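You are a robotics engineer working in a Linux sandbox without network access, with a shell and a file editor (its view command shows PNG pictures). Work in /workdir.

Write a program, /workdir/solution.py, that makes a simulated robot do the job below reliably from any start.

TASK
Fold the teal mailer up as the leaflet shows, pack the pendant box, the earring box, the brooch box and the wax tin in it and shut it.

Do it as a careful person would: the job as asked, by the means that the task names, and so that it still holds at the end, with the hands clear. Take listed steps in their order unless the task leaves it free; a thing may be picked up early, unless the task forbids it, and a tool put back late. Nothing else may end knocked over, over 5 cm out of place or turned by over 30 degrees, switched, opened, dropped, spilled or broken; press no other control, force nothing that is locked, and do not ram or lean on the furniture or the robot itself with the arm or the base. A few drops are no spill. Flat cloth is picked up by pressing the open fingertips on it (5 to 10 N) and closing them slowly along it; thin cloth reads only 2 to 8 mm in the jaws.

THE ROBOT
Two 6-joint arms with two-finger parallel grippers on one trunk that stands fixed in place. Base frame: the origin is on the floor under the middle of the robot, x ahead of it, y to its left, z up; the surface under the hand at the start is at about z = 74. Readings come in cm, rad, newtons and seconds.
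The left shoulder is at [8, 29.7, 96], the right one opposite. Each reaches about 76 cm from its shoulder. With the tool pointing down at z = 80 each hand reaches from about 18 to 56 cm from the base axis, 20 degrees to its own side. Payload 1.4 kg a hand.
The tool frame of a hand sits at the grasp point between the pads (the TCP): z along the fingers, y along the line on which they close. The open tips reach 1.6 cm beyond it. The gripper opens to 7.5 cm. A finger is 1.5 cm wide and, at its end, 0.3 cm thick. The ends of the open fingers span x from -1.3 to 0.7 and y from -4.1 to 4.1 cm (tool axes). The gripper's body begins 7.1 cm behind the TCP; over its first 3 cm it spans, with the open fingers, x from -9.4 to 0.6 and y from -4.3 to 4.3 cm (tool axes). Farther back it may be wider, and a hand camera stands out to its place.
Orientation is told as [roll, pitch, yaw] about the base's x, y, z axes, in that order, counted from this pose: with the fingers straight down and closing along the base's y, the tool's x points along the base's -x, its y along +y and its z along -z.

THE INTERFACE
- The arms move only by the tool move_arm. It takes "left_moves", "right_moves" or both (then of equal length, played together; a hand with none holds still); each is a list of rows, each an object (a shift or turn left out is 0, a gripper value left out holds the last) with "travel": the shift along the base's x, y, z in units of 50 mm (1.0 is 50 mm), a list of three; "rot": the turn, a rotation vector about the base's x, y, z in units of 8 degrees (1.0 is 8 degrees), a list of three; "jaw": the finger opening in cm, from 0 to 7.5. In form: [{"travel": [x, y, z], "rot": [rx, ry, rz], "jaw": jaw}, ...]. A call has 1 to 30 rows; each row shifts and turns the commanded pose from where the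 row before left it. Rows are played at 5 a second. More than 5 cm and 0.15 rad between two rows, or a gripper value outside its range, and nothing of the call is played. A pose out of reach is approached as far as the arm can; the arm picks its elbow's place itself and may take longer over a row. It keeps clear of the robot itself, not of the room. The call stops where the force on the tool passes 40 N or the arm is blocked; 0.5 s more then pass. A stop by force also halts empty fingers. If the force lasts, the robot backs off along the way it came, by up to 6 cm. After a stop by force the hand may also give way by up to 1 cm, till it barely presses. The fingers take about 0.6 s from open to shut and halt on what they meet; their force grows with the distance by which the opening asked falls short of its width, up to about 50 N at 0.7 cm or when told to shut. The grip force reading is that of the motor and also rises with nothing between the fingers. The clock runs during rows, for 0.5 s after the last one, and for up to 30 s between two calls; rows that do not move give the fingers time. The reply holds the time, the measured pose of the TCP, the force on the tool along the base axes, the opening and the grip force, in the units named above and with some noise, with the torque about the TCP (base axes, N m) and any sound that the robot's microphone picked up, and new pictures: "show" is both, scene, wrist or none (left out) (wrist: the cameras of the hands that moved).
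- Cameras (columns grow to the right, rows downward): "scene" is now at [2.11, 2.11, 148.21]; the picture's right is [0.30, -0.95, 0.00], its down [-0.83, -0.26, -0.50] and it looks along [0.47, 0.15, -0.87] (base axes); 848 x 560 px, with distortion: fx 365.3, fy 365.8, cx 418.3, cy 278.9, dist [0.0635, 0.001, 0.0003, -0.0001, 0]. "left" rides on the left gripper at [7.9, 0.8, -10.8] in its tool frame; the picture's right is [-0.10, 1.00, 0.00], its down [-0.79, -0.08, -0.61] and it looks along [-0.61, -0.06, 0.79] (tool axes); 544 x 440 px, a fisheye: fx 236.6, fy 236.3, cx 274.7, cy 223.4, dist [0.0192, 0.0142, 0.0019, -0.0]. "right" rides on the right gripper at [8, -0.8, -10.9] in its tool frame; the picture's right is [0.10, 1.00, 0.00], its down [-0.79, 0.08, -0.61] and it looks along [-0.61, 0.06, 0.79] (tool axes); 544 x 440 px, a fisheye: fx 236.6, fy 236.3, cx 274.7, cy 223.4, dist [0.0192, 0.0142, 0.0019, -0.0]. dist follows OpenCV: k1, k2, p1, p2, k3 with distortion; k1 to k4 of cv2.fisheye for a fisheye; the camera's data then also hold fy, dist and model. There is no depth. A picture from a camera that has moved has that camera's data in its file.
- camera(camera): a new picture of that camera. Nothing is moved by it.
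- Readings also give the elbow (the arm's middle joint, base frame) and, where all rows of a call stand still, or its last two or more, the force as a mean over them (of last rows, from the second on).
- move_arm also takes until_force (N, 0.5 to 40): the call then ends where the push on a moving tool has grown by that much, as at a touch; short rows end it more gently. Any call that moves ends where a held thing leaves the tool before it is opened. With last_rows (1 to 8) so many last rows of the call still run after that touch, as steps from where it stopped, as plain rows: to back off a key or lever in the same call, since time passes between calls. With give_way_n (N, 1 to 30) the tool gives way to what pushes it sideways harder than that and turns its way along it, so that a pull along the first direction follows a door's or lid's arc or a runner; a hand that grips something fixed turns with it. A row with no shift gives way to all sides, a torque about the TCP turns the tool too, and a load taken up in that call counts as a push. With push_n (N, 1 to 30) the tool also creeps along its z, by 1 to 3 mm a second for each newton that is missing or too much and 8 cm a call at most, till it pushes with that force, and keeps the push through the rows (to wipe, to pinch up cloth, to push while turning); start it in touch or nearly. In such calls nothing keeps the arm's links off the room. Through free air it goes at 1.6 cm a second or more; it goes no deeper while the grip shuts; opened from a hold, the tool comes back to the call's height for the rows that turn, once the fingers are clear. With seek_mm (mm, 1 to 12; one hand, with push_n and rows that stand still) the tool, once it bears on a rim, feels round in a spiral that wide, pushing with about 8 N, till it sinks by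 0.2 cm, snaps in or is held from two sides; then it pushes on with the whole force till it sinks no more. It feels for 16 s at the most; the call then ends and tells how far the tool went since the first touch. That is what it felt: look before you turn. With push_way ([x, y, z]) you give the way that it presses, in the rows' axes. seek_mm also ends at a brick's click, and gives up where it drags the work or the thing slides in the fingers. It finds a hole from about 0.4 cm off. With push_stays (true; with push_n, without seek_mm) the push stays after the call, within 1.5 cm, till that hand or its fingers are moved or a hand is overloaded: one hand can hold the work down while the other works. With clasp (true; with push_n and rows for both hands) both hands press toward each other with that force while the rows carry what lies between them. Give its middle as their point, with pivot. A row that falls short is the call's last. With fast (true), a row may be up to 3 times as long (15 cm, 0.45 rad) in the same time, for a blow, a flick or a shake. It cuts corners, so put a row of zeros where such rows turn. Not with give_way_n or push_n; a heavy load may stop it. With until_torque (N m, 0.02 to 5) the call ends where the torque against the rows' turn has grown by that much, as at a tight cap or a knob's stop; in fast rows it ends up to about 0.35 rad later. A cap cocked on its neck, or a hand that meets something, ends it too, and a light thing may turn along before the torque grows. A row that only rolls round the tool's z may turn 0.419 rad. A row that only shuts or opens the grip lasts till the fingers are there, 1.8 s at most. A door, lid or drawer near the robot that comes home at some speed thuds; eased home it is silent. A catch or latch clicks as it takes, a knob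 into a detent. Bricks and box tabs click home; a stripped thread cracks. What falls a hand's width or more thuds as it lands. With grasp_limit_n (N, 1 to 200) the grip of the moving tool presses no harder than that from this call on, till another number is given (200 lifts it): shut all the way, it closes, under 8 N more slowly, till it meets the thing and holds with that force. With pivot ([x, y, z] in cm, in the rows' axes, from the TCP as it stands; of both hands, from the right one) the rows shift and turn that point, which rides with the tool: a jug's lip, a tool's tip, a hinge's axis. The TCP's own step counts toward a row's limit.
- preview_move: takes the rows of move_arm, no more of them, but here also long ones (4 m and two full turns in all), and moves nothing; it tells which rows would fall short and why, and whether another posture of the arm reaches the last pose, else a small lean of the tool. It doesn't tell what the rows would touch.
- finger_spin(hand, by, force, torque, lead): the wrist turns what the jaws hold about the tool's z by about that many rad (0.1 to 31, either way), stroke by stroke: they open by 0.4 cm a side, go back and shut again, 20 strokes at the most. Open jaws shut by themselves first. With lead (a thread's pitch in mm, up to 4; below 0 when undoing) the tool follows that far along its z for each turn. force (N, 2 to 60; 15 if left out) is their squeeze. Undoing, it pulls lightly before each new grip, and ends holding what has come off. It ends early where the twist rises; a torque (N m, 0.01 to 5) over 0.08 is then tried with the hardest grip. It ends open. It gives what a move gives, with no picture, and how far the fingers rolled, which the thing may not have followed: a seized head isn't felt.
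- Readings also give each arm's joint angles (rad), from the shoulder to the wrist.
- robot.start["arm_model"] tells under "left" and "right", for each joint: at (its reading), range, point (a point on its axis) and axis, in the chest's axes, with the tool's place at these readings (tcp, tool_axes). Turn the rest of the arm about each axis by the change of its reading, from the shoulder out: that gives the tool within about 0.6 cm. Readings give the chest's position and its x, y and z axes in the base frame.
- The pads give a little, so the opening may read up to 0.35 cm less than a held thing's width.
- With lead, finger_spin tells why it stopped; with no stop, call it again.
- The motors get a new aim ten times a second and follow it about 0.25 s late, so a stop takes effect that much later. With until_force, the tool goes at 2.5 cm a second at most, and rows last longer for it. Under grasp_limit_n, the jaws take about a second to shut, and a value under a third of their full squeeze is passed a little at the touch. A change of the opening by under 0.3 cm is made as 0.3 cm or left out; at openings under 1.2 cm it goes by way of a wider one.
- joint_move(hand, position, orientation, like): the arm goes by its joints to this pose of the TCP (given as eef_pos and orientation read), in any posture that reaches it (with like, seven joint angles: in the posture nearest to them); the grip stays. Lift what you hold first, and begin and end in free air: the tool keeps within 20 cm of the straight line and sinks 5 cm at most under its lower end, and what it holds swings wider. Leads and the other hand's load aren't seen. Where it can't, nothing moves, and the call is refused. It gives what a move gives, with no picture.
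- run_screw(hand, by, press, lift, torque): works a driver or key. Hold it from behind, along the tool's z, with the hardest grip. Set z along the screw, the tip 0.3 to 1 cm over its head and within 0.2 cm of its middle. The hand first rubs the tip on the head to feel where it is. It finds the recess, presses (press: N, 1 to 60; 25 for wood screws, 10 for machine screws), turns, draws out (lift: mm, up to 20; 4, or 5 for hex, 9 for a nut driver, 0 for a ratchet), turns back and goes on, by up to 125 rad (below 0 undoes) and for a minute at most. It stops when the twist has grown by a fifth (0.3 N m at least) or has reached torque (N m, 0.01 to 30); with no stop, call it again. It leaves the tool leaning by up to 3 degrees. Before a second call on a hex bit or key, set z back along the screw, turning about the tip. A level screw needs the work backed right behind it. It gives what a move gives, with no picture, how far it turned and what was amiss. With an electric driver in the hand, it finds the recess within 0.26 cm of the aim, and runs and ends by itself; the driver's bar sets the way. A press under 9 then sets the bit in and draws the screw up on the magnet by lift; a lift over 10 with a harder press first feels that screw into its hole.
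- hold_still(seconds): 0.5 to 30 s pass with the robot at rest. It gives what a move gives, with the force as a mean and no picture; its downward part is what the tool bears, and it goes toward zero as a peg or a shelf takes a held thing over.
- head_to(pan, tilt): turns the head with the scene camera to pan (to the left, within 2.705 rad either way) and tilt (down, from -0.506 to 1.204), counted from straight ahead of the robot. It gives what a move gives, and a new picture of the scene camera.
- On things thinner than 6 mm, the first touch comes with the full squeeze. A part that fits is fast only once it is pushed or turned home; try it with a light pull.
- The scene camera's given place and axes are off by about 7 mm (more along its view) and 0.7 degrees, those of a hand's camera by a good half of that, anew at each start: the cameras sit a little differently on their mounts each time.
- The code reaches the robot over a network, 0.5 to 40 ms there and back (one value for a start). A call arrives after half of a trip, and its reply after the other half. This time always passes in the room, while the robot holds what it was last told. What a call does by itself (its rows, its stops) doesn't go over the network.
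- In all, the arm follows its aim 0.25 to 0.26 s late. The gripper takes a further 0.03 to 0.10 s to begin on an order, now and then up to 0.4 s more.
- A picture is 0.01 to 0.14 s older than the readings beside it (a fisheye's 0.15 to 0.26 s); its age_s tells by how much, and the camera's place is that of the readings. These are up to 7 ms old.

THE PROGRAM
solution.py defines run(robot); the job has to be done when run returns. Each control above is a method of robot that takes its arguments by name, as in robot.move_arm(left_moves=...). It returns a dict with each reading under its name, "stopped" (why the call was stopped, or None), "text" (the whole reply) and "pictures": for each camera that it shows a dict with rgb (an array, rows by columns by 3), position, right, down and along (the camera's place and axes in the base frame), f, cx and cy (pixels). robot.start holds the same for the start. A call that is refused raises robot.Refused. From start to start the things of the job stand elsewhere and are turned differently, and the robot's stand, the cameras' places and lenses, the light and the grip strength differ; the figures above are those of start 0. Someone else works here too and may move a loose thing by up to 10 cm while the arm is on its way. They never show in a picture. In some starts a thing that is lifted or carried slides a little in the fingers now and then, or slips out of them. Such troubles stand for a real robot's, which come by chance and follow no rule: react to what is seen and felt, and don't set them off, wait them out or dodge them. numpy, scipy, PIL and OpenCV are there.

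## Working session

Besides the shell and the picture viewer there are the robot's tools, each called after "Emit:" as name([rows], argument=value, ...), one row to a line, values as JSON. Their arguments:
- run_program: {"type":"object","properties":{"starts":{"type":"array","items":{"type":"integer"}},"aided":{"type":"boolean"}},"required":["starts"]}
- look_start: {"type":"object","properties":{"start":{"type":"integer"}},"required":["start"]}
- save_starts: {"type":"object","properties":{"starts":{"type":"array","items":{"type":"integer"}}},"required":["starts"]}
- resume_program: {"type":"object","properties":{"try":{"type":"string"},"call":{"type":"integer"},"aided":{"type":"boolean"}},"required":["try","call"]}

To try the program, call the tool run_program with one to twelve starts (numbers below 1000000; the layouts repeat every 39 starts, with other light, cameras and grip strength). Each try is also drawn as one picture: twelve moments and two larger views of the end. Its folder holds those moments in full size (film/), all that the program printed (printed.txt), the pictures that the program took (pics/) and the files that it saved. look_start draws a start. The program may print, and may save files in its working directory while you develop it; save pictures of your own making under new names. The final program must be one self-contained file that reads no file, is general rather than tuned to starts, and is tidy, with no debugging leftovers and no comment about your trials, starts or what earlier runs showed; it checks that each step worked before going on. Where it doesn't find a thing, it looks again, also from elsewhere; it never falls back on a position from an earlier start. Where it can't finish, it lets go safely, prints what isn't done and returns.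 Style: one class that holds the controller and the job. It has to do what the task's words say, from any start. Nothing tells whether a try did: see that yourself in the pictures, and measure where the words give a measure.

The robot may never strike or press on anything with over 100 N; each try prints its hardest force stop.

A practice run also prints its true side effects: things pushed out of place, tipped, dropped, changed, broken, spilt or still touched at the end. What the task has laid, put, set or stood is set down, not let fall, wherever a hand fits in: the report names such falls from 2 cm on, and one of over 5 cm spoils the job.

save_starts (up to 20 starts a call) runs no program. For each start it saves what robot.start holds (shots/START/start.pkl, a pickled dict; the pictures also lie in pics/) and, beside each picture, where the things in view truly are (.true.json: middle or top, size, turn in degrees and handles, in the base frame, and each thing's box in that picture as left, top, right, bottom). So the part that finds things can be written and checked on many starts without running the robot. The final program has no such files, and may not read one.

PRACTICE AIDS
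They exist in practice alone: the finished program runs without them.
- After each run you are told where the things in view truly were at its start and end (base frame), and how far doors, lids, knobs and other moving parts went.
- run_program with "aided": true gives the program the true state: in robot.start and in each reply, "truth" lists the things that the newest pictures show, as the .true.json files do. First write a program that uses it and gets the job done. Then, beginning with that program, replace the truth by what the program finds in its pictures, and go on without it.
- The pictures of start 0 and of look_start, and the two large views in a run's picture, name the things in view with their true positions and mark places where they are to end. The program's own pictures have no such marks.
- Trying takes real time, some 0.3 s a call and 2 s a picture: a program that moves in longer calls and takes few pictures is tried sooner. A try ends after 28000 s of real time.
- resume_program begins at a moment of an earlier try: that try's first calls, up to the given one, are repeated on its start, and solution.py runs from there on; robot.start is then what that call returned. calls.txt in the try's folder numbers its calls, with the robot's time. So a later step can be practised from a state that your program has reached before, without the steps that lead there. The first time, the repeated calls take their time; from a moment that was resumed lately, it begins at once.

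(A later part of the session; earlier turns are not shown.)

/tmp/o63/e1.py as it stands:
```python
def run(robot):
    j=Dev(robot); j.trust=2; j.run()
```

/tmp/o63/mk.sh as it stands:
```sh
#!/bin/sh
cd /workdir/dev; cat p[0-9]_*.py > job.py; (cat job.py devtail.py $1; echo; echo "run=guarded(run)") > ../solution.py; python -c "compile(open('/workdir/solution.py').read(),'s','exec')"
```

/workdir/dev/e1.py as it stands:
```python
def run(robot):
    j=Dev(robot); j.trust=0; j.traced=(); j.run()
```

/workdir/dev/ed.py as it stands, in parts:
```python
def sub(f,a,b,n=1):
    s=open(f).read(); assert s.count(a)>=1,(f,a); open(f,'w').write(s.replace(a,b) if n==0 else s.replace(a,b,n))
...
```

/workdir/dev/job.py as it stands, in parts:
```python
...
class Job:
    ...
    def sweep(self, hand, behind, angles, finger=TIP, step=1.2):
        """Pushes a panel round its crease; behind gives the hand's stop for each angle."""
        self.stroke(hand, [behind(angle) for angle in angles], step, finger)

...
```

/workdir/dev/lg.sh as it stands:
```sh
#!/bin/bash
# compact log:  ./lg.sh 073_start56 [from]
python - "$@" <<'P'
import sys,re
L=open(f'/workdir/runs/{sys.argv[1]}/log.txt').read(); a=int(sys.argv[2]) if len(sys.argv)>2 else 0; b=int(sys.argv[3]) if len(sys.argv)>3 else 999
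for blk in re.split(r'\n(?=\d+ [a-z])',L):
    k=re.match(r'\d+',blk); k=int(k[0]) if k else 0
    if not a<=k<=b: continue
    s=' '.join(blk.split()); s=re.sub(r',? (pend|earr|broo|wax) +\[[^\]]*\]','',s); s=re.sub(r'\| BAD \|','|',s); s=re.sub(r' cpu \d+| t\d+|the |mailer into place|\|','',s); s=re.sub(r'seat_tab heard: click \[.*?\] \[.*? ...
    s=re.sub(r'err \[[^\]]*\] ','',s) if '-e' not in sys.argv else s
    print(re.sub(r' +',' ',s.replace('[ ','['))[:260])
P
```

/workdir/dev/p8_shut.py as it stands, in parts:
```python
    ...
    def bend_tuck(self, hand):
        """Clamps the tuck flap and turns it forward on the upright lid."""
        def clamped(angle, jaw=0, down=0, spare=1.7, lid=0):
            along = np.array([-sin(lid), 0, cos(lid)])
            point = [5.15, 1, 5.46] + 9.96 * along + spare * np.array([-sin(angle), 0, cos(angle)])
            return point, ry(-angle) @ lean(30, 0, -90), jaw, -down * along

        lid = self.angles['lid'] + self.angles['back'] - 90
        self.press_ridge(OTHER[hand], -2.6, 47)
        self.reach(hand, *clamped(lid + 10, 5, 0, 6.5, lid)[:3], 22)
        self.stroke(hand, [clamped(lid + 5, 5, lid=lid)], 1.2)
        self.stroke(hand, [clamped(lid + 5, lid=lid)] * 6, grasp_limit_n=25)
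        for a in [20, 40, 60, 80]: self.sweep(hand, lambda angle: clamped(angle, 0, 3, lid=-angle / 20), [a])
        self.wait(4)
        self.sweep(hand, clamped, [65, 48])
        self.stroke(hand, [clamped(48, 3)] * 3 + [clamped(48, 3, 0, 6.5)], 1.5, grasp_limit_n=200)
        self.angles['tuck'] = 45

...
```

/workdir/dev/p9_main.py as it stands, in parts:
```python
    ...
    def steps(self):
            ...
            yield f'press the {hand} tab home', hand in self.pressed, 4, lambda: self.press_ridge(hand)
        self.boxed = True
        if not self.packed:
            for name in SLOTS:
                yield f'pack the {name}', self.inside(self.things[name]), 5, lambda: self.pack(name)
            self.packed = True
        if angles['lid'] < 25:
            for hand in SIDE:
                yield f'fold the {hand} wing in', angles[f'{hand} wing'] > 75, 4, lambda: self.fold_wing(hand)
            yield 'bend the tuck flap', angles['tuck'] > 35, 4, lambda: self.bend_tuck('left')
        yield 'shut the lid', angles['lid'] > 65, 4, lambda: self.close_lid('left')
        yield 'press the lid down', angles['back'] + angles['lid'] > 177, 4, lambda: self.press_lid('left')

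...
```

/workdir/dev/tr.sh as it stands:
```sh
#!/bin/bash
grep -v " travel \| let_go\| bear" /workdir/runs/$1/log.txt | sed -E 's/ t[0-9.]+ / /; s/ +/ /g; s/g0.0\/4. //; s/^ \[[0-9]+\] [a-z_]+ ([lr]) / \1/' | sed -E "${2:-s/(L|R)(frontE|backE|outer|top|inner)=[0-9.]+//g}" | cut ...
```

```bash
cd /workdir/dev; ./tr.sh 084_start95 | head -70
```

```text
38 fold the left wing in #2
 r[-1.7 8.9 3.2] g0.9/31 F[1. 0. 9.] 
 l[ 5.9 10.5 9.1] F[ 3. 0. -1.] Lwing=2.6
 l[ 5.2 10.6 9.1] F[ 3. 0. -1.] Lwing=7.3
 l[ 4.3 10.4 8.9] F[ 3. 1. -1.] Lwing=12.4
 l[ 3.7 10.2 8.9] F[3. 4. 0.] back=91.5 Lwing=17.3
 l[ 3.4 10. 8.9] F[ 5. 3. -1.] lid=10.4
 l[2.6 9.3 9.1] F[ 6. 4. -3.] Lwing=42.3
 l[1.8 8.6 9.2] F[ 1. 4. -0.] lid=7.0 Lwing=71.5
 l[1.5 7.6 9.6] F[ 2. 2. -1.] lid=4.1 Lwing=93.1 42.2 -1.7 -1.0
 l[2. 6.9 9.6] F[ 1. 2. -1.] Lwing=105.4
 l[3.8 4.9 9.9] F[-3. 1. 1.] back=88.7 lid=-1.4 Lwing=143.9 42.6 -1.9 -3.0
 l[3.1 9. 9.5] F[-0. -0. 0.] lid=1.4 Lwing=83.6
 l[ 3. 14. 10.3] F[ 1. -0. -1.] 
 [620] P[43.1 -0.5 -1.5] err [0.7 0.5 0.1] | Lwing=84 | BAD Rtop 98/90 | fit 0.050 cpu 3
39 fold the right wing in
 l[-0.8 8.2 3.5] g0.9/26 F[-0. -1. 10.]  42.5 -2.4 -4.0
 r[ 5.3 11.1 8.9] F[ 2. 0. -1.] Rwing=11.3
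 r[ 4.5 11.1 8.9] F[ 2. -0. -1.] Rwing=16.9
 r[ 4.1 11. 8.9] F[0. 1. 0.] back=90.3
 r[ 3.6 10.6 9.2] F[ 4. -4. -2.] Rwing=22.6
 r[ 3.2 10.1 9.2] F[ 3. -4. -1.] lid=10.2 Rwing=26.6
 r[2.9 9.7 9.3] F[ 5. -4. -2.] lid=13.2 42.2 -2.4 -5.0
 r[2.6 9. 9.5] F[ 6. -5. -1.] lid=18.2 Rwing=23.3
 r[2.4 8.2 9.6] F[ 4. -9. 2.] lid=20.6 Rwing=25.4 42.0 -2.1 -6.0
 r[2.5 7.3 9.7] F[ 6. -11. 0.]  Rwing=29.0 42.1 -1.4 -6.0
 r[4.6 6. 9.9] F[-1. -6. 2.] lid=15.8 Rwing=40.2 42.9 -0.5 -1.0
 r[2.6 9.7 9.4] F[-1. 1. 1.] Rwing=24.1 42.1 -1.4 -6.0
 r[ 2.3 14.8 10.1] F[-1. 1. 0.] lid=7.9 Rwing=20.7
 [661] P[42.8 0. -4.8] err [ 0.6 0.4 -0.1] | back=93? Rwing=21 | BAD Rtop 98/90 | fit 0.051 cpu 3
40 draw the mailer into place #5
 [670] P[42.8 -0. -1.5] err [0.7 0.5 0. ] | lid=3? | BAD Rtop 98/90 | fit 0.047 cpu 4
41 fold the right wing in #1
 l[-1. 8.2 3.5] g0.9/38 F[ 2. -1. 7.]   42.2 -1.8 -4.0
 r[ 4.5 11. 8.9] F[ 4. -0. -2.] 
 r[ 3.8 11. 8.8] F[ 1. -1. -1.] Rwing=22.7
 r[ 3.5 10.9 8.8] F[ 2. -1. -0.] Rwing=26.1
 r[ 3.1 10.7 8.9] F[ 4. -2. -3.] Rwing=34.8
 r[ 2.6 10.3 8.9] F[ 3. -4. -1.] Rwing=45.7
 r[2. 9.7 9.1] F[ 2. -4. -1.] lid=10.1 Rwing=62.8
 r[1.2 8.7 9.4] F[ 0. -3. -1.] lid=8.4 Rwing=87.2
 r[1.2 7.9 9.6] F[ 0. -2. -2.] lid=6.2 Rwing=102.4
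 r[1.3 7. 9.7] F[ 1. -1. -0.] Rwing=116.5
 r[2.7 5.5 9.7] F[-2. -2. 1.] lid=2.5 Rwing=144.1
 r[1.7 9.8 9. ] F[-2. 0. 1.] lid=4.7 Rwing=84.2
 r[ 1.7 14.7 9.9] F[ 0. 0. -2.] 
 [711] P[42.8 -0.4 -1.5] err [ 0.7 0.5 -0.1] |   Rwing=84 | BAD Ltop 96/90, Rtop 98/90 | fit 0.048 cpu 2
42 bend the tuck flap
 [730] P[42.8 -0.4 -1.7] err [ 0.7 0.4 -0. ] | back=90? tuck=48 | BAD Ltop 96/90, Rtop 98/90 | fit 0.056 cpu 2
43 shut the lid #3
 l[ 4.6 1.3 17.9] g2.6/0 F[ 0. -0. 0.] 
 l[ 4.3 1.3 16.7] g2.6/0 F[ 1. -1. 4.] lid=6.4 tuck=61.0
 l[ 3.8 1.3 15.7] g2.6/0 F[-4. 2. 5.] tuck=82.7
 l[ 3.6 1.3 14.9] g2.6/1 F[-1. 1. 9.] lid=9.9 tuck=106.5
 l[ 3.5 1.3 13.6] g2.6/1 F[-2. 1. 5.] lid=6.5 tuck=129.2
 l[ 3.7 1.3 13.5] g2.1/1 F[-2. 2. 2.] tuck=137.6
 l[ 2.5 1.1 13.2] g2.1/0 F[ 1. -2. 4.] lid=12.6 tuck=139.5
 l[ 0.9 1.1 12.4] g2.1/2 F[ 1. -1. 6.] lid=23.4
 l[-0.7 1.1 11. ] g2.2/3 F[ 2. -1. 2.] lid=37.4 tuck=141.2 Lwing=86.1
 l[-1.7 1.2 9.6] g2.2/3 F[-1. 0. 5.] lid=50.3 Rwing=87.6
 l[-2.2 1.2 8.7] g2.2/4 F[ 1. -0. 4.] lid=58.1 Lwing=87.8
 l[-2.5 1.2 7.7] g2.2/4 F[-0. 1. 5.] lid=66.5 tuck=139.1
 l[-2.8 1.2 7.6] g2.6/4 F[ 2. -2. 1.] tuck=130.3
 l[-3.3 1.1 7.7] g2.7/3 F[-0. -1. 2.] tuck=120.6
 l[-3.7 1.1 8. ] g3.2/1 F[-1. 1. 3.] lid=68.5 tuck=103.5
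 l[-4.2 1.1 7.6] g5.0/1 F[ 3. -1. 1.] 
 l[-4.5 1.2 6.8] g5.0/1 F[-0. 0. 2.] lid=75.3 tuck=100.9
 l[-4.8 1.2 5.6] g5.0/2 F[-1. 1. 4.] lid=85.5 tuck=93.8
 l[-5.4 1.6 4.8] g5.0/1 F[0. 0. 9.] lid=91.2 tuck=88.3 41.5 -1.4 -3.0
 [785] P[42.1 -0.1 -1.2] err [0.7 0.5 0.2] | lid=91 tuck=88 Lwing=89 Rwing=89 | BAD Ltop 96/90, Rtop 98/90, Lw
```

```bash
cd /workdir/dev; python - <<'EOF'
from ed import *
sub('p8_shut.py',"""        for a in [20, 40, 60, 80]: self.sweep(hand, lambda angle: clamped(angle, 0, 3, lid=-angle / 20), [a])""","""        self.sweep(hand, lambda angle: clamped(angle, 0, 3, lid=-angle / 20), [20, 40, 60, 80])""")
sub('p9_main.py',"angles[f'{hand} wing'] > 75, 4,","angles[f'{hand} wing'] > 75, 5,")
EOF
./mk.sh e1.py; ./lg.sh 076_start95 0 18 | cut -c1-200 | grep -E "TROUBLE|#|front" ; ./lg.sh 076_start73 0 40 | grep -E "TROUBLE|#" | cut -c1-170 | grep -v "push #\|draw #"; ./lg.sh 076_start88 | grep -E "TROUBLE|#" | cut -c1-170 | grep -v "push #\|draw #\|ready #";  ./lg.sh 076_start47 | grep -E "TROUBLE|#" | cut -c1-170 | grep -v "push #\|draw #\|ready #"
```

```text
2 lay things ready #1 wrist pendant box was [21.5 32.8 117.5] got [21.3 32.9 116.3] true [22.4 33.1 116.9] [85] P[28.8 12. -26.7] fit 0.007
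3 lay things ready #2 wrist brooch box was [34. -20.6 107.9] got [33.8 -20.6 108.1] true [32.8 -20.7 107.9] [100] P[28.8 12. -26.7] fit 0.007
4 lay things ready #3 wrist wax tin was [29. 34.5 5.4] got [29.1 34.6 -40.6] true [29.8 34.4 -175.1] [115] P[28.8 12. -26.7] fit 0.007
6 push #1 [129] P[30.6 -1.4 -12.3] fit 0.007
7 push #2 [136] P[30.8 -0.2 -5.1] fit 0.008
10 push #3 [172] P[32.6 -0.6 6.3] back=37? fit 0.015
11 push #4 [179] P[34.5 -0.5 -3.5] fit 0.017
13 push #5 [201] P[41.3 0.2 -4.6] back=74? fit 0.022
14 raise front wall [219] P[41.6 0.2 -5.8] front=81? back=67? lid=3? Lwing=3? fit 0.029
17 fold left front ear in [247] sweep stopped in row 19 (left hand): force on tool passed its limit at 43 N (readings are from after stop); commanded pose is now me [0.0, 0.8, 0.7] [-0.2, 0.1, 0.8] TR
18 fold left front ear in #1 [267] P[43.2 -0.8 -3. ] front=78? LfrontE=81 fit 0.037
2 lay things ready #1 wrist brooch box was [74.2 -16.9 120.8] got [74.6 -16.8 121.1] true [74. -16.8 121.1] [85] P[51.1 -19. 136.1] fit 0.007
3 lay things ready #2 wrist wax tin was [46. 11.7 52.9] got [45.8 11.8 29.1] true [46. 11.7 162.1] TROUBLE jaws missed wax tin set_aside:1358 > pick:1322 [97] P[51.1 -19.
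4 lay things ready #3 wrist wax tin was [49.8 16.5 -17. ] got [49.6 16.7 -36.1] true [49.7 16.5 155.1] [112] P[51.1 -19. 136.1] fit 0.007
5 lay things ready #4 wrist earring box was [69.5 -38.9 31.3] got [69.6 -39.1 33.6] true [69.4 -38.7 33.1] [127] P[51.1 -19. 136.1] fit 0.007
```

```bash
cd /workdir; tar czf bak/dev_084.tgz dev/*.py dev/*.sh; ls dev; wc -l dev/p*_*.py dev/job.py solution.py; cat dev/mk.sh dev/e1.py dev/lg.sh; ls tries 2>/dev/null | tail -5; ls | tail -20
```

```text
alldry.py
cam.py
cover.py
d.sh
devtail.py
dry.py
e0.py
e1.py
e2.py
e3.py
e4.py
e5.py
e6.py
e7.py
e8.py
e9.py
ed.py
far.py
geo.py
hs.py
job.py
kin.py
layouts.pkl
lg.sh
lib0.py
mk.sh
mklay.py
mkr.sh
p1_head.py
p2_arm.py
p3_cal.py
p4_see.py
p5_move.py
p6_fold.py
p7_pack.py
p8_shut.py
p9_main.py
rec.py
rng.py
sheet.py
t1.py
t2.py
t3.py
t4.py
tr.sh
v1.py
v2.py
v3.py
v4.py
v9.py
vall.py
vf.py
vis0.py
vis1.py
vk.py
vp.py
vst.py
vt.py
   293 dev/p1_head.py
   252 dev/p2_arm.py
   178 dev/p3_cal.py
   151 dev/p4_see.py
   139 dev/p5_move.py
   229 dev/p6_fold.py
   132 dev/p7_pack.py
    79 dev/p8_shut.py
   100 dev/p9_main.py
  1553 dev/job.py
  1684 solution.py
  4790 total
#!/bin/sh
cd /workdir/dev; cat p[0-9]_*.py > job.py; (cat job.py devtail.py $1; echo; echo "run=guarded(run)") > ../solution.py; python -c "compile(open('/workdir/solution.py').read(),'s','exec')"
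def run(robot):
    j=Dev(robot); j.trust=0; j.traced=(); j.run()
#!/bin/bash
# compact log:  ./lg.sh 073_start56 [from]
python - "$@" <<'P'
import sys,re
L=open(f'/workdir/runs/{sys.argv[1]}/log.txt').read(); a=int(sys.argv[2]) if len(sys.argv)>2 else 0; b=int(sys.argv[3]) if len(sys.argv)>3 else 999
for blk in re.split(r'\n(?=\d+ [a-z])',L):
    k=re.match(r'\d+',blk); k=int(k[0]) if k else 0
    if not a<=k<=b: continue
    s=' '.join(blk.split()); s=re.sub(r',? (pend|earr|broo|wax) +\[[^\]]*\]','',s); s=re.sub(r'\| BAD \|','|',s); s=re.sub(r' cpu \d+| t\d+|the |mailer into place|\|','',s); s=re.sub(r'seat_tab heard: click \[.*?\] \[.*?\]','click',s)
    s=re.sub(r'err \[[^\]]*\] ','',s) if '-e' not in sys.argv else s
    print(re.sub(r' +',' ',s.replace('[ ','['))[:260])
P
bak
dev
pics
runs
shots
solution.py
start0
v.png
```

```bash
cd /workdir/dev; cat p1_head.py p2_arm.py
```

```text
"""Folds the teal mailer up, packs the four things in it and shuts it.

Lengths are in cm and angles in degrees, joint angles in rad. The mailer's frame has its origin
on the table under the middle of the floor panel, u toward the lid and v to the left. Strokes
are written for the left hand and mirrored for the right one.
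"""
import re
from collections import Counter
from contextlib import suppress
from itertools import islice, product

import cv2
import numpy as np
from scipy.optimize import least_squares
from scipy.spatial import cKDTree
from scipy.spatial.transform import Rotation

TABLE = 74.0
CARD = 0.3
SIDE = {'left': 1, 'right': -1}
OTHER = {'left': 'right', 'right': 'left'}
JOINTS = [0, 1, 3, 4, 5, 6]
DOWN = np.diag([-1.0, 1.0, -1.0])       # the tool's axes with the fingers straight down
TIP = np.array([0.2, 0.0, 1.6])         # between the fingertips, in the tool's frame
FREE = np.zeros(6)                      # a push: force, and torque about the TCP
STIFFNESS = np.array([15000, 25000, 14000, 1400, 1400, 670])     # of the joints, in N cm per rad
PLATE = np.array(list(product((10.5, 13.5, 16.5), range(-40, 41, 2), (78, 81.5, 84, 87))))      # the robot's own front

# The mailer's left half: name -> (parent, hinge runs along, hinge's place, outline when flat).
CUT = {
    'floor': (None, None, 0, [(-5.15, 8.83), (5.15, 8.83)]),
    'front': ('floor', 'v', -5.15, [(-9.4, 0), (-9.55, 0.55), (-9.95, 0.95), (-10.5, 1.1), (-10.5, 8.5), (-5.15, 8.5)]),
    'back': ('floor', 'v', 5.15, [(5.15, 8.5), (10.47, 8.5)]),
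    'lid': ('back', 'v', 10.47, [(10.47, 7.72), (20.43, 7.72)]),
    'tuck': ('lid', 'v', 20.43, [(20.43, 7.27), (23.2, 7.27), (24.1, 7.0), (24.8, 6.3), (25.1, 5.3)]),
    'front ear': ('front', 'u', 8.5, [(-10.37, 8.5), (-10.13, 10.85), (-8.7, 13.2), (-5.8, 13.2), (-5.5, 12.9), (-5.5, 8.5)]),
    'back ear': ('back', 'u', 8.5, [(5.5, 8.5), (5.5, 12.9), (5.8, 13.2), (8.7, 13.2), (10.13, 10.85), (10.37, 8.5)]),
    'outer': ('floor', 'u', 8.83, [(-5.28, 8.83), (-5.28, 14.14), (5.28, 14.14), (5.28, 8.83)]),
    'top': ('outer', 'u', 14.14, [(-4.97, 14.14), (-4.93, 14.81), (4.93, 14.81), (4.97, 14.14)]),
    'inner': ('top', 'u', 14.81, [(-4.93, 14.81), (-4.63, 19.97), (4.63, 19.97), (4.93, 14.81)]),
    'wing': ('lid', 'u', 7.72, [(10.7, 7.72), (10.75, 8.4), (11.5, 9.4), (12.3, 10.3), (13.1, 11.05), (14.1, 11.7),
                                (15.2, 12.13), (18.3, 12.13), (19.85, 7.72)]),
}

THINGS = {'pendant box': (5.6, 4.0, 1.8), 'earring box': (4.0, 3.6, 1.8), 'brooch box': (4.8, 3.6, 1.8), 'wax tin': (3.8, 3.8, 1.7)}
WOOD = np.array([135, 108, 64])         # pictures are balanced to give the table this colour
HUES = {'pendant box': (-0.06, 0.11, -0.9), 'earring box': (0.135, -0.005, -0.1), 'brooch box': (0.02, -0.035, 0.2),
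        'wax tin': (0.3, -0.06, -0.4)}
# Where the things go, in their order: u, v, the hand's pitch, and how far before the thing's middle the fingertips are.
SLOTS = {'pendant box': (2.45, 2.7, 43, 0.6), 'earring box': (2.45, -3.5, 43, 0.6),
         'brooch box': (-1.8, 3.0, 27, 0.1), 'wax tin': (-1.8, -3.3, 27, 0.1)}
BENCH = np.array([42.0, 0.0, 0.0])      # the place where both hands reach all round the mailer


class Trouble(Exception):
    """A step did not work and cannot be mended."""


def spin(vector):
    """The rotation matrix of a rotation vector in rad."""
    angle = np.linalg.norm(vector)
    if angle < 1e-12:
        return np.eye(3)
    x, y, z = np.asarray(vector) / angle
    k = np.array([[0, -z, y], [z, 0, -x], [-y, x, 0]])
    return np.eye(3) + np.sin(angle) * k + (1 - np.cos(angle)) * k @ k


def rx(a):
    return spin([np.radians(a), 0, 0])


def ry(a):
    return spin([0, np.radians(a), 0])


def rz(a):
    return spin([0, 0, np.radians(a)])


def cos(a):
    return np.cos(np.radians(a))


def sin(a):
    return np.sin(np.radians(a))


def wrap(a):
    return (a + 180) % 360 - 180


def turn_between(start, end):
    return Rotation.from_matrix(end @ start.T).as_rotvec()


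def upright(matrix):
    """The rotation nearest to a matrix of rounded figures."""
    u, _, vt = np.linalg.svd(matrix)
    return u @ vt


def lean(out=0, ahead=0, turn=0):
    """The left hand's axes: turned about its fingers, then with the wrist toward the robot, then outward."""
    return rx(-out) @ ry(-ahead) @ rz(turn) @ DOWN


def lowest(axes, y=0):
    """The lowest point of a fingertip in the tool's frame, for the left hand with these axes."""
    return TIP - np.array([0.5, 0.15, 0]) * np.clip(10 * axes[2], -1, 1) + [0, y, 0]


def make_panels():
    """All panels: name -> (parent, point on the hinge, axis that folds it up, anticlockwise outline)."""
    panels = {}
    for name, (parent, along, place, half) in CUT.items():
        half = np.array(half, float)
        if along == 'u':
            shapes = {f'{hand} {name}': (parent if parent in panels else f'{hand} {parent}', [0, s * place, CARD / 2],
                                         [s, 0, 0], half * [1, s]) for hand, s in SIDE.items()}
        else:
            whole = np.vstack([half, (half[half[:, 1] > 0] * [1, -1])[::-1]])
            shapes = {name: (parent, [place, 0, CARD / 2], [0, -np.sign(place), 0], whole)}
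        for key, (parent, point, axis, outline) in shapes.items():
            if cv2.contourArea(outline.astype(np.float32), oriented=True) < 0:
                outline = outline[::-1]
            panels[key] = (parent, np.array(point, float), np.array(axis, float), outline)
    return panels


def make_edges():
    """Short pieces of the card's cut edges and creases: panel, middle when flat, half run, outward normal, whether cut."""
    panels, points, runs = [], [], []
    for number, (_, _, _, outline) in enumerate(PANELS.values()):
        for a, b in zip(outline, np.roll(outline, -1, 0)):
            count = max(1, int(np.linalg.norm(b - a) / 0.5))
            for k in range(count):
                panels.append(number)
                points.append([*(a + (b - a) * (k + 0.5) / count), 0])
                runs.append([*((b - a) / count / 2), 0])
    normals = np.cross(runs, [0, 0, 1]) / np.linalg.norm(runs, axis=1)[:, None]
    return np.array(panels), np.array(points), np.array(runs), normals, panel_at(points + 0.5 * normals) < 0


def make_plan():
    """The flat card as a map with a pixel for each mm, which holds the panels' numbers."""
    plan = np.full((600, 600), -1, np.int16)
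    for number, (_, _, _, outline) in enumerate(PANELS.values()):
        cv2.fillPoly(plan, [np.round(10 * outline + 300).astype(np.int32)], number)
    return plan


def panel_at(points):
    u, v = np.moveaxis(np.clip(10 * points[..., :2] + 300.5, 0, 599).astype(int), -1, 0)
    return PLAN[v, u]


PANELS = make_panels()
CREASES = list(PANELS)[1:]
PLAN = make_plan()
EDGE_PANEL, EDGE_POINT, EDGE_RUN, EDGE_NORMAL, EDGE_CUT = make_edges()


def fold(angles):
    """Every panel's rotation and shift from its flat place, for the given crease angles."""
    poses = {None: (np.eye(3), np.zeros(3))}
    for name, (parent, point, axis, _) in PANELS.items():
        rot, shift = poses[parent]
        turn = spin(axis * np.radians(angles.get(name, 0)))
        poses[name] = (rot @ turn, shift + rot @ (point - turn @ point))
    return poses


def frame(place):
    """Rotation and origin of a frame on the table, given as x, y and turn."""
    return rz(place[2]), np.array([place[0], place[1], TABLE])


def project(picture, points, eye=None):
    """Pixels of points in the base frame, seen from eye (place and axes) or from the picture's own."""
    place, axes = eye or picture['eye']
    local = (np.asarray(points, float) - place) @ axes
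    x, y, z = local[..., 0], local[..., 1], local[..., 2]
    k = picture['dist']
    if picture['model'] == 'fisheye':
        r = np.hypot(x, y)
        t = np.arctan2(r, z)
        scale = t * (1 + t**2 * (k[0] + t**2 * (k[1] + t**2 * (k[2] + t**2 * k[3])))) / np.maximum(r, 1e-9)
        a, b = x * scale, y * scale
    else:
        x, y = x / z, y / z
        r2 = x * x + y * y
        scale = 1 + r2 * (k[0] + r2 * (k[1] + r2 * k[4]))
        a = x * scale + 2 * k[2] * x * y + k[3] * (r2 + 2 * x * x)
        b = y * scale + k[2] * (r2 + 2 * y * y) + 2 * k[3] * x * y
    return np.stack([picture['cx'] + picture['f'] * a, picture['cy'] + picture['fy'] * b], -1)


def sample(image, pixels):
    pixels = pixels.astype(np.float32)
    return cv2.remap(image, pixels[..., 0], pixels[..., 1], cv2.INTER_LINEAR)


def hues(colours, blur):
    """Redness, blueness and brightness of balanced colours."""
    r, g, b = cv2.split(cv2.GaussianBlur(colours, (0, 0), blur))
    total = r + g + b + 25
    return (r - g) / total, (b - g) / total, np.log(total / np.float32(WOOD.sum() + 25))


def grid(xs, ys, height=0.0):
    """Points that high over the table, a row for each x."""
    return np.stack(np.meshgrid(xs, ys, [TABLE + height], indexing='ij'), -1)[:, :, 0]


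def window(pixels, picture, margin):
    """The rows and columns of a picture round some pixels."""
    size = picture['rgb'].shape[1::-1]
    low = np.clip(pixels.reshape(-1, 2).min(0) - margin, 0, np.subtract(size, 4)).astype(int)
    high = np.clip(pixels.reshape(-1, 2).max(0) + margin, low + 4, size).astype(int)
    return slice(low[1], high[1]), slice(low[0], high[0])


def paint(part, shapes, streaks=()):
    """Paints shapes into a part of a picture and dark streaks over them, as softly as a camera sees them."""
    rows, columns = part
    size = (columns.stop - columns.start, rows.stop - rows.start)
    canvas = np.zeros((3 * size[1], 3 * size[0]), np.uint8)
    for outlines, value in [(shape[None], 255) for shape in shapes] + [(streaks, 0)] * (len(streaks) > 0):
        cv2.fillPoly(canvas, ((outlines - [columns.start, rows.start]) * 48 + 16.5).astype(np.int32), value, shift=4)
    return cv2.GaussianBlur(cv2.resize(canvas, size, interpolation=cv2.INTER_AREA) / np.float32(255), (0, 0), 1.0)


def refine(misfit, x, steps, scales=(3, 2, 1, 1)):
    """Least squares for a misfit that is rough on a fine scale. Gives the best figures and their cost."""
    miss = misfit(x)
    for scale in scales:
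        slopes = np.stack([misfit(x + step) - misfit(x - step) for step in np.diag(scale * steps / 2)], 1)
        shift = np.clip(np.linalg.lstsq(slopes, -miss, rcond=None)[0], -5, 5) * scale * steps
        x, miss = min([(x, miss)] + [(x + k * shift, misfit(x + k * shift)) for k in (0.4, 1, 2)],
                      key=lambda trial: trial[1] @ trial[1])
    return x, miss @ miss


def outline(name, spot, height):
    """The corners of a thing at a spot (x, y and turn), that high over the table."""
    length, width, _ = THINGS[name]
    corners = ([(0.47 * cos(a), 0.47 * sin(a), 0) for a in range(0, 360, 20)] if length == width
               else [(0.5, 0.5, 0), (-0.5, 0.5, 0), (-0.5, -0.5, 0), (0.5, -0.5, 0)])
    rot, origin = frame(spot)
    return (np.array(corners) * [length, width, 0]) @ rot.T + origin + [0, 0, height]


def lay_out(angles, place):
    """The rotations and shifts that take the flat panels to where they are in the base frame."""
    rot, origin = frame(place)
    rots, shifts = zip(*list(fold(angles).values())[1:])
    return rot @ np.array(rots), np.array(shifts) @ rot.T + origin


def card_points(angles, place):
    """The points along all the card's edges in the base frame."""
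    rots, shifts = lay_out(angles, place)
    return np.einsum('nij,nj->ni', rots[EDGE_PANEL], EDGE_POINT + [0, 0, CARD / 2]) + shifts[EDGE_PANEL]


def draw_card(picture, part, rots, shifts, offset=0):
    """The mailer as it would look in a part of a picture: its faces are teal, its cut edges are not."""
    rot, shift = rots[EDGE_PANEL], shifts[EDGE_PANEL]
    corners = np.stack([EDGE_POINT + k * EDGE_RUN + [0, 0, z] for k, z in ((-1, 0), (1, 0), (1, CARD), (-1, CARD))], 1)
    corners = corners @ rot.transpose(0, 2, 1) + shift[:, None]
    pixels = project(picture, corners) + offset
    faces = [pixels[EDGE_PANEL == number, k] for number in range(len(PANELS)) for k in (0, 3)]
    eye, middle, normal = picture['eye'][0], corners.mean(1), np.einsum('nij,nj->ni', rot, EDGE_NORMAL)
    shown = EDGE_CUT & (((eye - middle) * normal).sum(1) > 0)
    start, end = ((points - shifts[:, None]) @ rots - [0, 0, CARD / 2] for points in ((middle + 0.1 * normal)[shown], eye))
    through = start[..., 2:] / (start[..., 2:] - end[..., 2:])
    shown[shown] = ~((through[..., 0] > 0) & (through[..., 0] < 1)
                     & (panel_at(start + through * (end - start)) == np.arange(len(PANELS))[:, None])).any(0)
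    return paint(part, faces, pixels[shown])


def grazes(pose, points, margin):
    """Whether a hand in this pose comes that near to any of the points."""
    x, y, z = ((points - pose[0]) @ pose[1]).T
    depth = TIP[2] - z
    wide = np.where(depth > 7, 4.5, (pose[2] or 0) / 2 + 0.25 + 0.25 * depth)
    hand = ((depth > -margin) & (depth < 26) & (x < 0.7 + margin) & (np.abs(y) < wide + margin)
            & (-x < np.minimum(0.3 + 1.2 * depth, 9.5) + margin))
    camera = np.linalg.norm([x - 8, y, z + 11], axis=0) < 2.5 + margin
    return (hand | camera | (np.linalg.norm([x + 4.4, y, z + 20], axis=0) < 8.5 + margin)).any()


class Job:
    def __init__(self, robot):
        self.robot = robot
        self.reading = robot.start
        self.arm = {hand: self.arm_model(hand) for hand in SIDE}
        self.flaws = {hand: np.zeros(15) for hand in SIDE}      # joint zeros, shoulder shift, camera mount
        self.scene_flaws = np.zeros(6)
        self.aim, self.joints, self.push = {}, {}, {}
        for hand in SIDE:
            self.take_aim(hand)
        self.mover = 'left'                                     # the hand that moved last
        self.gripping = dict.fromkeys(SIDE, False)
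        self.clicks = 0                                         # how many have been heard
        self.tries = Counter()                                  # step -> how often it was begun
        self.round = 0                                          # how often the present step was tried before
        self.place = None                                       # the mailer's x, y and turn
        self.angles = dict.fromkeys(CREASES, 0.0)
        self.things = {}                                        # name -> x, y and turn
        self.load = None                                        # the hand that carries a thing, and where it took it
        self.doubted = []                                       # spots just pushed at, or where a close look missed a thing
        self.boxed = self.packed = False                        # all four walls stand; all the things are in
        self.prised = None                                      # the side whose wing has been bent up
        self.pressed = set()                                    # the sides whose tab has been pressed home
        self.table = None                                       # its near edge, right end and left end
        self.leaflet = np.zeros((0, 3))                         # points along its foot
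        self.offsets = np.zeros(4)                              # of the parked hands' pictures, in pixels
        self.backdrop = {}                                      # camera -> where it sees teal that is not the mailer

    # ---- the arms ----

    def arm_model(self, hand):
        start = self.robot.start
        model = start['arm_model'][hand]
        chest, axes = np.array(start['chest position']), np.array(start['chest axes']).T
        axis = np.array(model['axis'])[JOINTS] @ axes.T
        return {'at': np.array(model['at'])[JOINTS], 'range': np.array(model['range'])[JOINTS],
                'point': np.array(model['point'])[JOINTS] @ axes.T + chest,
                'axis': axis / np.linalg.norm(axis, axis=1)[:, None],
                'tcp': axes @ model['tcp'] + chest, 'tool': upright(axes @ np.array(model['tool_axes']).T)}

    def forward(self, hand, q):
        """The TCP, the tool's axes and each joint's point and axis at these joint angles."""
        arm = self.arm[hand]
        rot, shift, points, axes = np.eye(3), np.zeros(3), [], []
        for point, axis, angle in zip(arm['point'], arm['axis'], q - arm['at']):
            points.append(rot @ point + shift)
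            axes.append(rot @ axis)
            turn = spin(axis * angle)
            rot, shift = rot @ turn, shift + rot @ (point - turn @ point)
        return rot @ arm['tcp'] + shift, rot @ arm['tool'], np.array(points), np.array(axes)

    def inverse(self, hand, tcp, rot, seed=None):
        """The joint readings that truly give this pose, and how far they stay from the joints' ends."""
        arm, flaws = self.arm[hand], self.flaws[hand]
        zeros, tcp = np.radians(flaws[:6]), tcp - flaws[6:9]
        if seed is None:
            away = tcp - arm['point'][0]
            q = np.array([np.arctan2(away[1], away[0]) * arm['axis'][0][2], 0.9, 1.5, 0.6, 1.57, 0])
            x = self.forward(hand, q)[1].T @ rot[:, 0]
            q[5] = np.arctan2(x[1], x[0]) * np.sign(arm['axis'][5] @ arm['tool'][:, 2])
        else:
            q = seed + zeros
        for _ in range(40):
            at, axes_at, points, axes = self.forward(hand, q)
            miss = np.r_[tcp - at, 20 * turn_between(axes_at, rot)]
            if np.linalg.norm(miss) < 0.005:
                break
            jacobian = np.vstack([np.cross(axes, at - points).T, 20 * axes.T])
            step = np.linalg.solve(jacobian.T @ jacobian + 0.3 * np.eye(6), jacobian.T @ miss)
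            q = q + step * min(1, 0.5 / np.abs(step).max())
        q = q - zeros
        spare = min((q - arm['range'][:, 0]).min(), (arm['range'][:, 1] - q).min())
        return q, spare if np.linalg.norm(miss) < 0.05 else -1.0

    def read_joints(self, hand):
        return np.array(self.reading[f'{hand}_joint angles'])[JOINTS]

    def read_pose(self, hand):
        rot = Rotation.from_euler('xyz', self.reading[f'{hand}_orientation']).as_matrix() @ DOWN
        return np.array(self.reading[f'{hand}_eef_pos'], float), rot

    def true_pose(self, hand, q, flaws=None):
        flaws = self.flaws[hand] if flaws is None else flaws
        tcp, rot, _, _ = self.forward(hand, q + np.radians(flaws[:6]))
        return tcp + flaws[6:9], rot

    def take_aim(self, hand):
        """After a stop, the arm is aimed at where it stands."""
        self.aim[hand], self.joints[hand], self.push[hand] = self.read_pose(hand), self.read_joints(hand), FREE

    def hand_pose(self, hand):
        """The TCP and the tool's axes as they truly are now."""
        q = self.read_joints(hand)
        tcp, rot = self.true_pose(hand, q)
        return tcp + self.read_pose(hand)[0] - self.forward(hand, q)[0], rot

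    def play(self, paths, **options):
        """Plays lists of (joint angles, jaw, push), one for each hand that moves.

        The joints are springs, so a push is made by aiming them beyond their angles by its torque.
        """
        length = max(len(path) for path in paths.values())
        self.mover = next(iter(paths))
        if 'grasp_limit_n' in options:
            self.gripping[self.mover] = options['grasp_limit_n'] < 200
        for first in range(0, length, 30):
            moves, before = {}, (dict(self.aim), dict(self.joints), dict(self.push))
            for hand, path in paths.items():
                rows = moves[f'{hand}_moves'] = []
                for k in range(first, min(first + 30, length)):
                    q, jaw, push = path[min(k, len(path) - 1)]
                    tcp, rot, points, axes = self.forward(hand, q)
                    torques = np.cross(axes, tcp - points) @ push[:3] + axes @ push[3:]
                    tcp, rot = self.forward(hand, q + torques / STIFFNESS)[:2]
                    rows.append({'travel': ((tcp - self.aim[hand][0]) / 5).tolist(),
                                 'rot': (np.degrees(turn_between(self.aim[hand][1], rot)) / 8).tolist()})
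                    if jaw is not None:
                        rows[-1]['jaw'] = float(jaw)
                    self.aim[hand], self.joints[hand], self.push[hand] = (tcp, rot), q, push
            try:
                self.reading = self.robot.move_arm(**moves, **options)
            except self.robot.Refused as refusal:
                self.aim, self.joints, self.push = before
                raise Trouble(f'a move was refused ({refusal})') from None
            self.clicks += 'heard: click' in self.reading['text']
            stopped = self.reading['stopped']
            if stopped and 'left the tool' in stopped and self.load:
                self.load = None
            elif stopped and 'left the tool' in stopped:
                # Only card has slid between the fingers: press again, and go on from that row.
                first += int(re.search(r'row (\d+)', stopped)[1])
                for hand in SIDE:
                    path = paths.get(hand, [(self.joints[hand], None, self.push[hand])])
                    q, jaw, push = path[min(first, len(path)) - 1]
                    paths[hand] = [(q, jaw, k * push) for k in (0, 0.25, 0.5, 0.75, 1)] + path[first:]
                    self.aim[hand] = self.read_pose(hand)
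                return self.play(paths)
            if stopped or 'out of reach' in self.reading['text']:
                for hand in SIDE if stopped else paths:
                    self.take_aim(hand)
                raise Trouble(f'a move was cut short ({stopped or "out of reach"})')

    def line(self, hand, poses, step, start=None):
        """A path along straight lines through poses (TCP, axes, jaw, push), step cm a row."""
        q, _, push = start or (self.joints[hand], None, self.push[hand])
        tcp, rot = self.true_pose(hand, q)
        path = []
        for goal, axes, jaw, force in poses:
            turn = turn_between(rot, axes)
            begin, end = tcp + rot @ TIP, goal + axes @ TIP
            count = int(max(1, np.ceil(np.linalg.norm(end - begin) / step - 0.01),
                            np.ceil(np.linalg.norm(turn) / 0.12 + np.linalg.norm((force - push)[:3]) / 4)))
            for k in np.arange(1, count + 1) / count:
                now = spin(turn * k) @ rot
                q, spare = self.inverse(hand, begin + (end - begin) * k - now @ TIP, now, q)
                if spare < 0:
                    raise Trouble(f'the {hand} hand cannot reach {np.round(end)}')
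                path.append((q, jaw, push + (force - push) * k))
            tcp, rot, push = goal, axes, force
        return path

    def swing(self, hand, start, goal, height, jaw):
        """A path by the joints from one set of angles to another, with the fingertips kept that far over the table."""
        fine = [self.forward(hand, start + (goal - start) * k)[:2] for k in np.linspace(0, 1, 11)]
        count = 1 + int(10 * max(max(np.linalg.norm(b[0] - a[0]) / 3.5, np.linalg.norm(turn_between(a[1], b[1])) / 0.135)
                                 for a, b in zip(fine, fine[1:])))
        path = []
        for k in np.arange(1, count + 1) / count:
            q = start + (goal - start) * k
            tcp, rot = self.true_pose(hand, q)
            sag = TABLE + height - (tcp + rot @ TIP)[2]
            if sag > 0.3:
                raised, spare = self.inverse(hand, tcp + [0, 0, sag], rot, q)
                q = raised if spare > 0 else q
            path.append((q, jaw, FREE))
        return path

    def to_base(self, hand, point, axes, jaw=None, force=(0, 0, 0), finger=TIP, place=None):
        """The pose that puts a point of the hand at a point of the mailer's frame, mirrored for the right hand."""
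        mirror = np.diag([1.0, SIDE[hand], 1.0])
        rot, origin = frame(self.place if place is None else place)
        axes = rot @ mirror @ axes @ mirror
        arm, force = axes @ mirror @ finger, rot @ mirror @ force
        return origin + rot @ mirror @ point - arm, axes, jaw, np.r_[force, np.cross(arm, force)]

    def where(self, hand, finger=TIP):
        """Where a point of the hand is in the mailer's frame, mirrored for the right hand."""
        mirror = np.diag([1.0, SIDE[hand], 1.0])
        rot, origin = frame(self.place)
        tcp, axes = self.hand_pose(hand)
        return mirror @ rot.T @ (tcp + axes @ mirror @ finger - origin)

    def follow(self, hand, poses, step=1.0, **options):
        self.play({hand: self.line(hand, poses, step)}, **options)

    def stroke(self, hand, stops, step=1.0, finger=TIP, **options):
        """Moves through stops (point, axes, and if need be jaw and force) of the mailer's frame."""
        self.follow(hand, [self.to_base(hand, *stop, finger=finger) for stop in stops], step, **options)

    def above(self, hand, tcp, rot, height):
        """The pose over this one with the fingertips that high, drawn toward the shoulder as far as its reach asks."""
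        up = max(0, TABLE + height - (tcp + rot @ TIP)[2])
        home = (self.arm[hand]['point'][0] - tcp) * [1, 1, 0]
        for back in (0, 1, 2, 3.5, 5, 7, 10):
            over = tcp + [0, 0, up] + back * home / np.linalg.norm(home)
            q, spare = self.inverse(hand, over, rot)
            if spare > 0.02:
                return (over, rot, None, FREE), q
        raise Trouble(f'the {hand} hand cannot reach over {np.round(tcp)}')

    def travel(self, hand, pose, height=8.0):
        """Eases off, goes up to a free height, over to a pose and down to it."""
        here = self.true_pose(hand, self.joints[hand])
        eased = [(*here, None, FREE)] if self.push[hand].any() else []
        path = self.line(hand, eased + [self.above(hand, *here, height)[0]], 2.5)
        path += self.swing(hand, path[-1][0], self.above(hand, *pose[:2], height)[1], height, pose[2])
        path += self.line(hand, [pose], 2.0, path[-1])
        self.play({hand: path})

    def reach(self, hand, point, axes, jaw=0, height=8.0, finger=TIP):
        self.travel(hand, self.to_base(hand, point, axes, jaw, finger=finger), height)

    def bear(self, hand, pressing, force):
        """Touches down gently and presses until the arm reads that force. Gives the push that does it."""
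        push = force / 3
        self.follow(hand, [pressing(k * push) for k in (0, 0.3, 0.6, 0.6, 1)], 0.3)
        push += np.clip((force - self.reading[f'{hand}_force'][2]) / 1.3, -push, 0.6 * force)
        self.follow(hand, [pressing(push)])
        return push

    def hold_down(self, hand, u, v, axes, force, height=4.0):
        """Pins the card to the table with the shut fingertips."""
        finger = lowest(axes)
        self.reach(hand, [u, v, 1.2], axes, 0, height, finger)
        self.bear(hand, lambda push: self.to_base(hand, [u, v, CARD + 0.05], axes, 0, [0, 0, -push], finger), force)

    def let_go(self, hand, jaw):
        """Opens the jaws where they are, at least that far, and eases off."""
        jaw = np.clip(self.reading[f'{hand}_finger_gap'] + 0.8, jaw, 7.5)
        self.play({hand: [(self.joints[hand], jaw, k * self.push[hand]) for k in (1, 0.7, 0.3, 0)]}, grasp_limit_n=200)

    def park(self, hand):
        """Takes a hand out of the way, to its own side."""
        tcp = np.array([28, 34 * SIDE[hand], TABLE + 21])
        if self.gripping[hand]:
            self.let_go(hand, 3 if self.boxed else 7.5)     # a wall that springs open would wedge itself in narrow jaws
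        if np.linalg.norm(self.true_pose(hand, self.joints[hand])[0] - tcp) > 0.1:
            self.travel(hand, (tcp, DOWN, 0, FREE), 12)

    def wait(self, seconds):
        self.reading = self.robot.hold_still(seconds=seconds)
```

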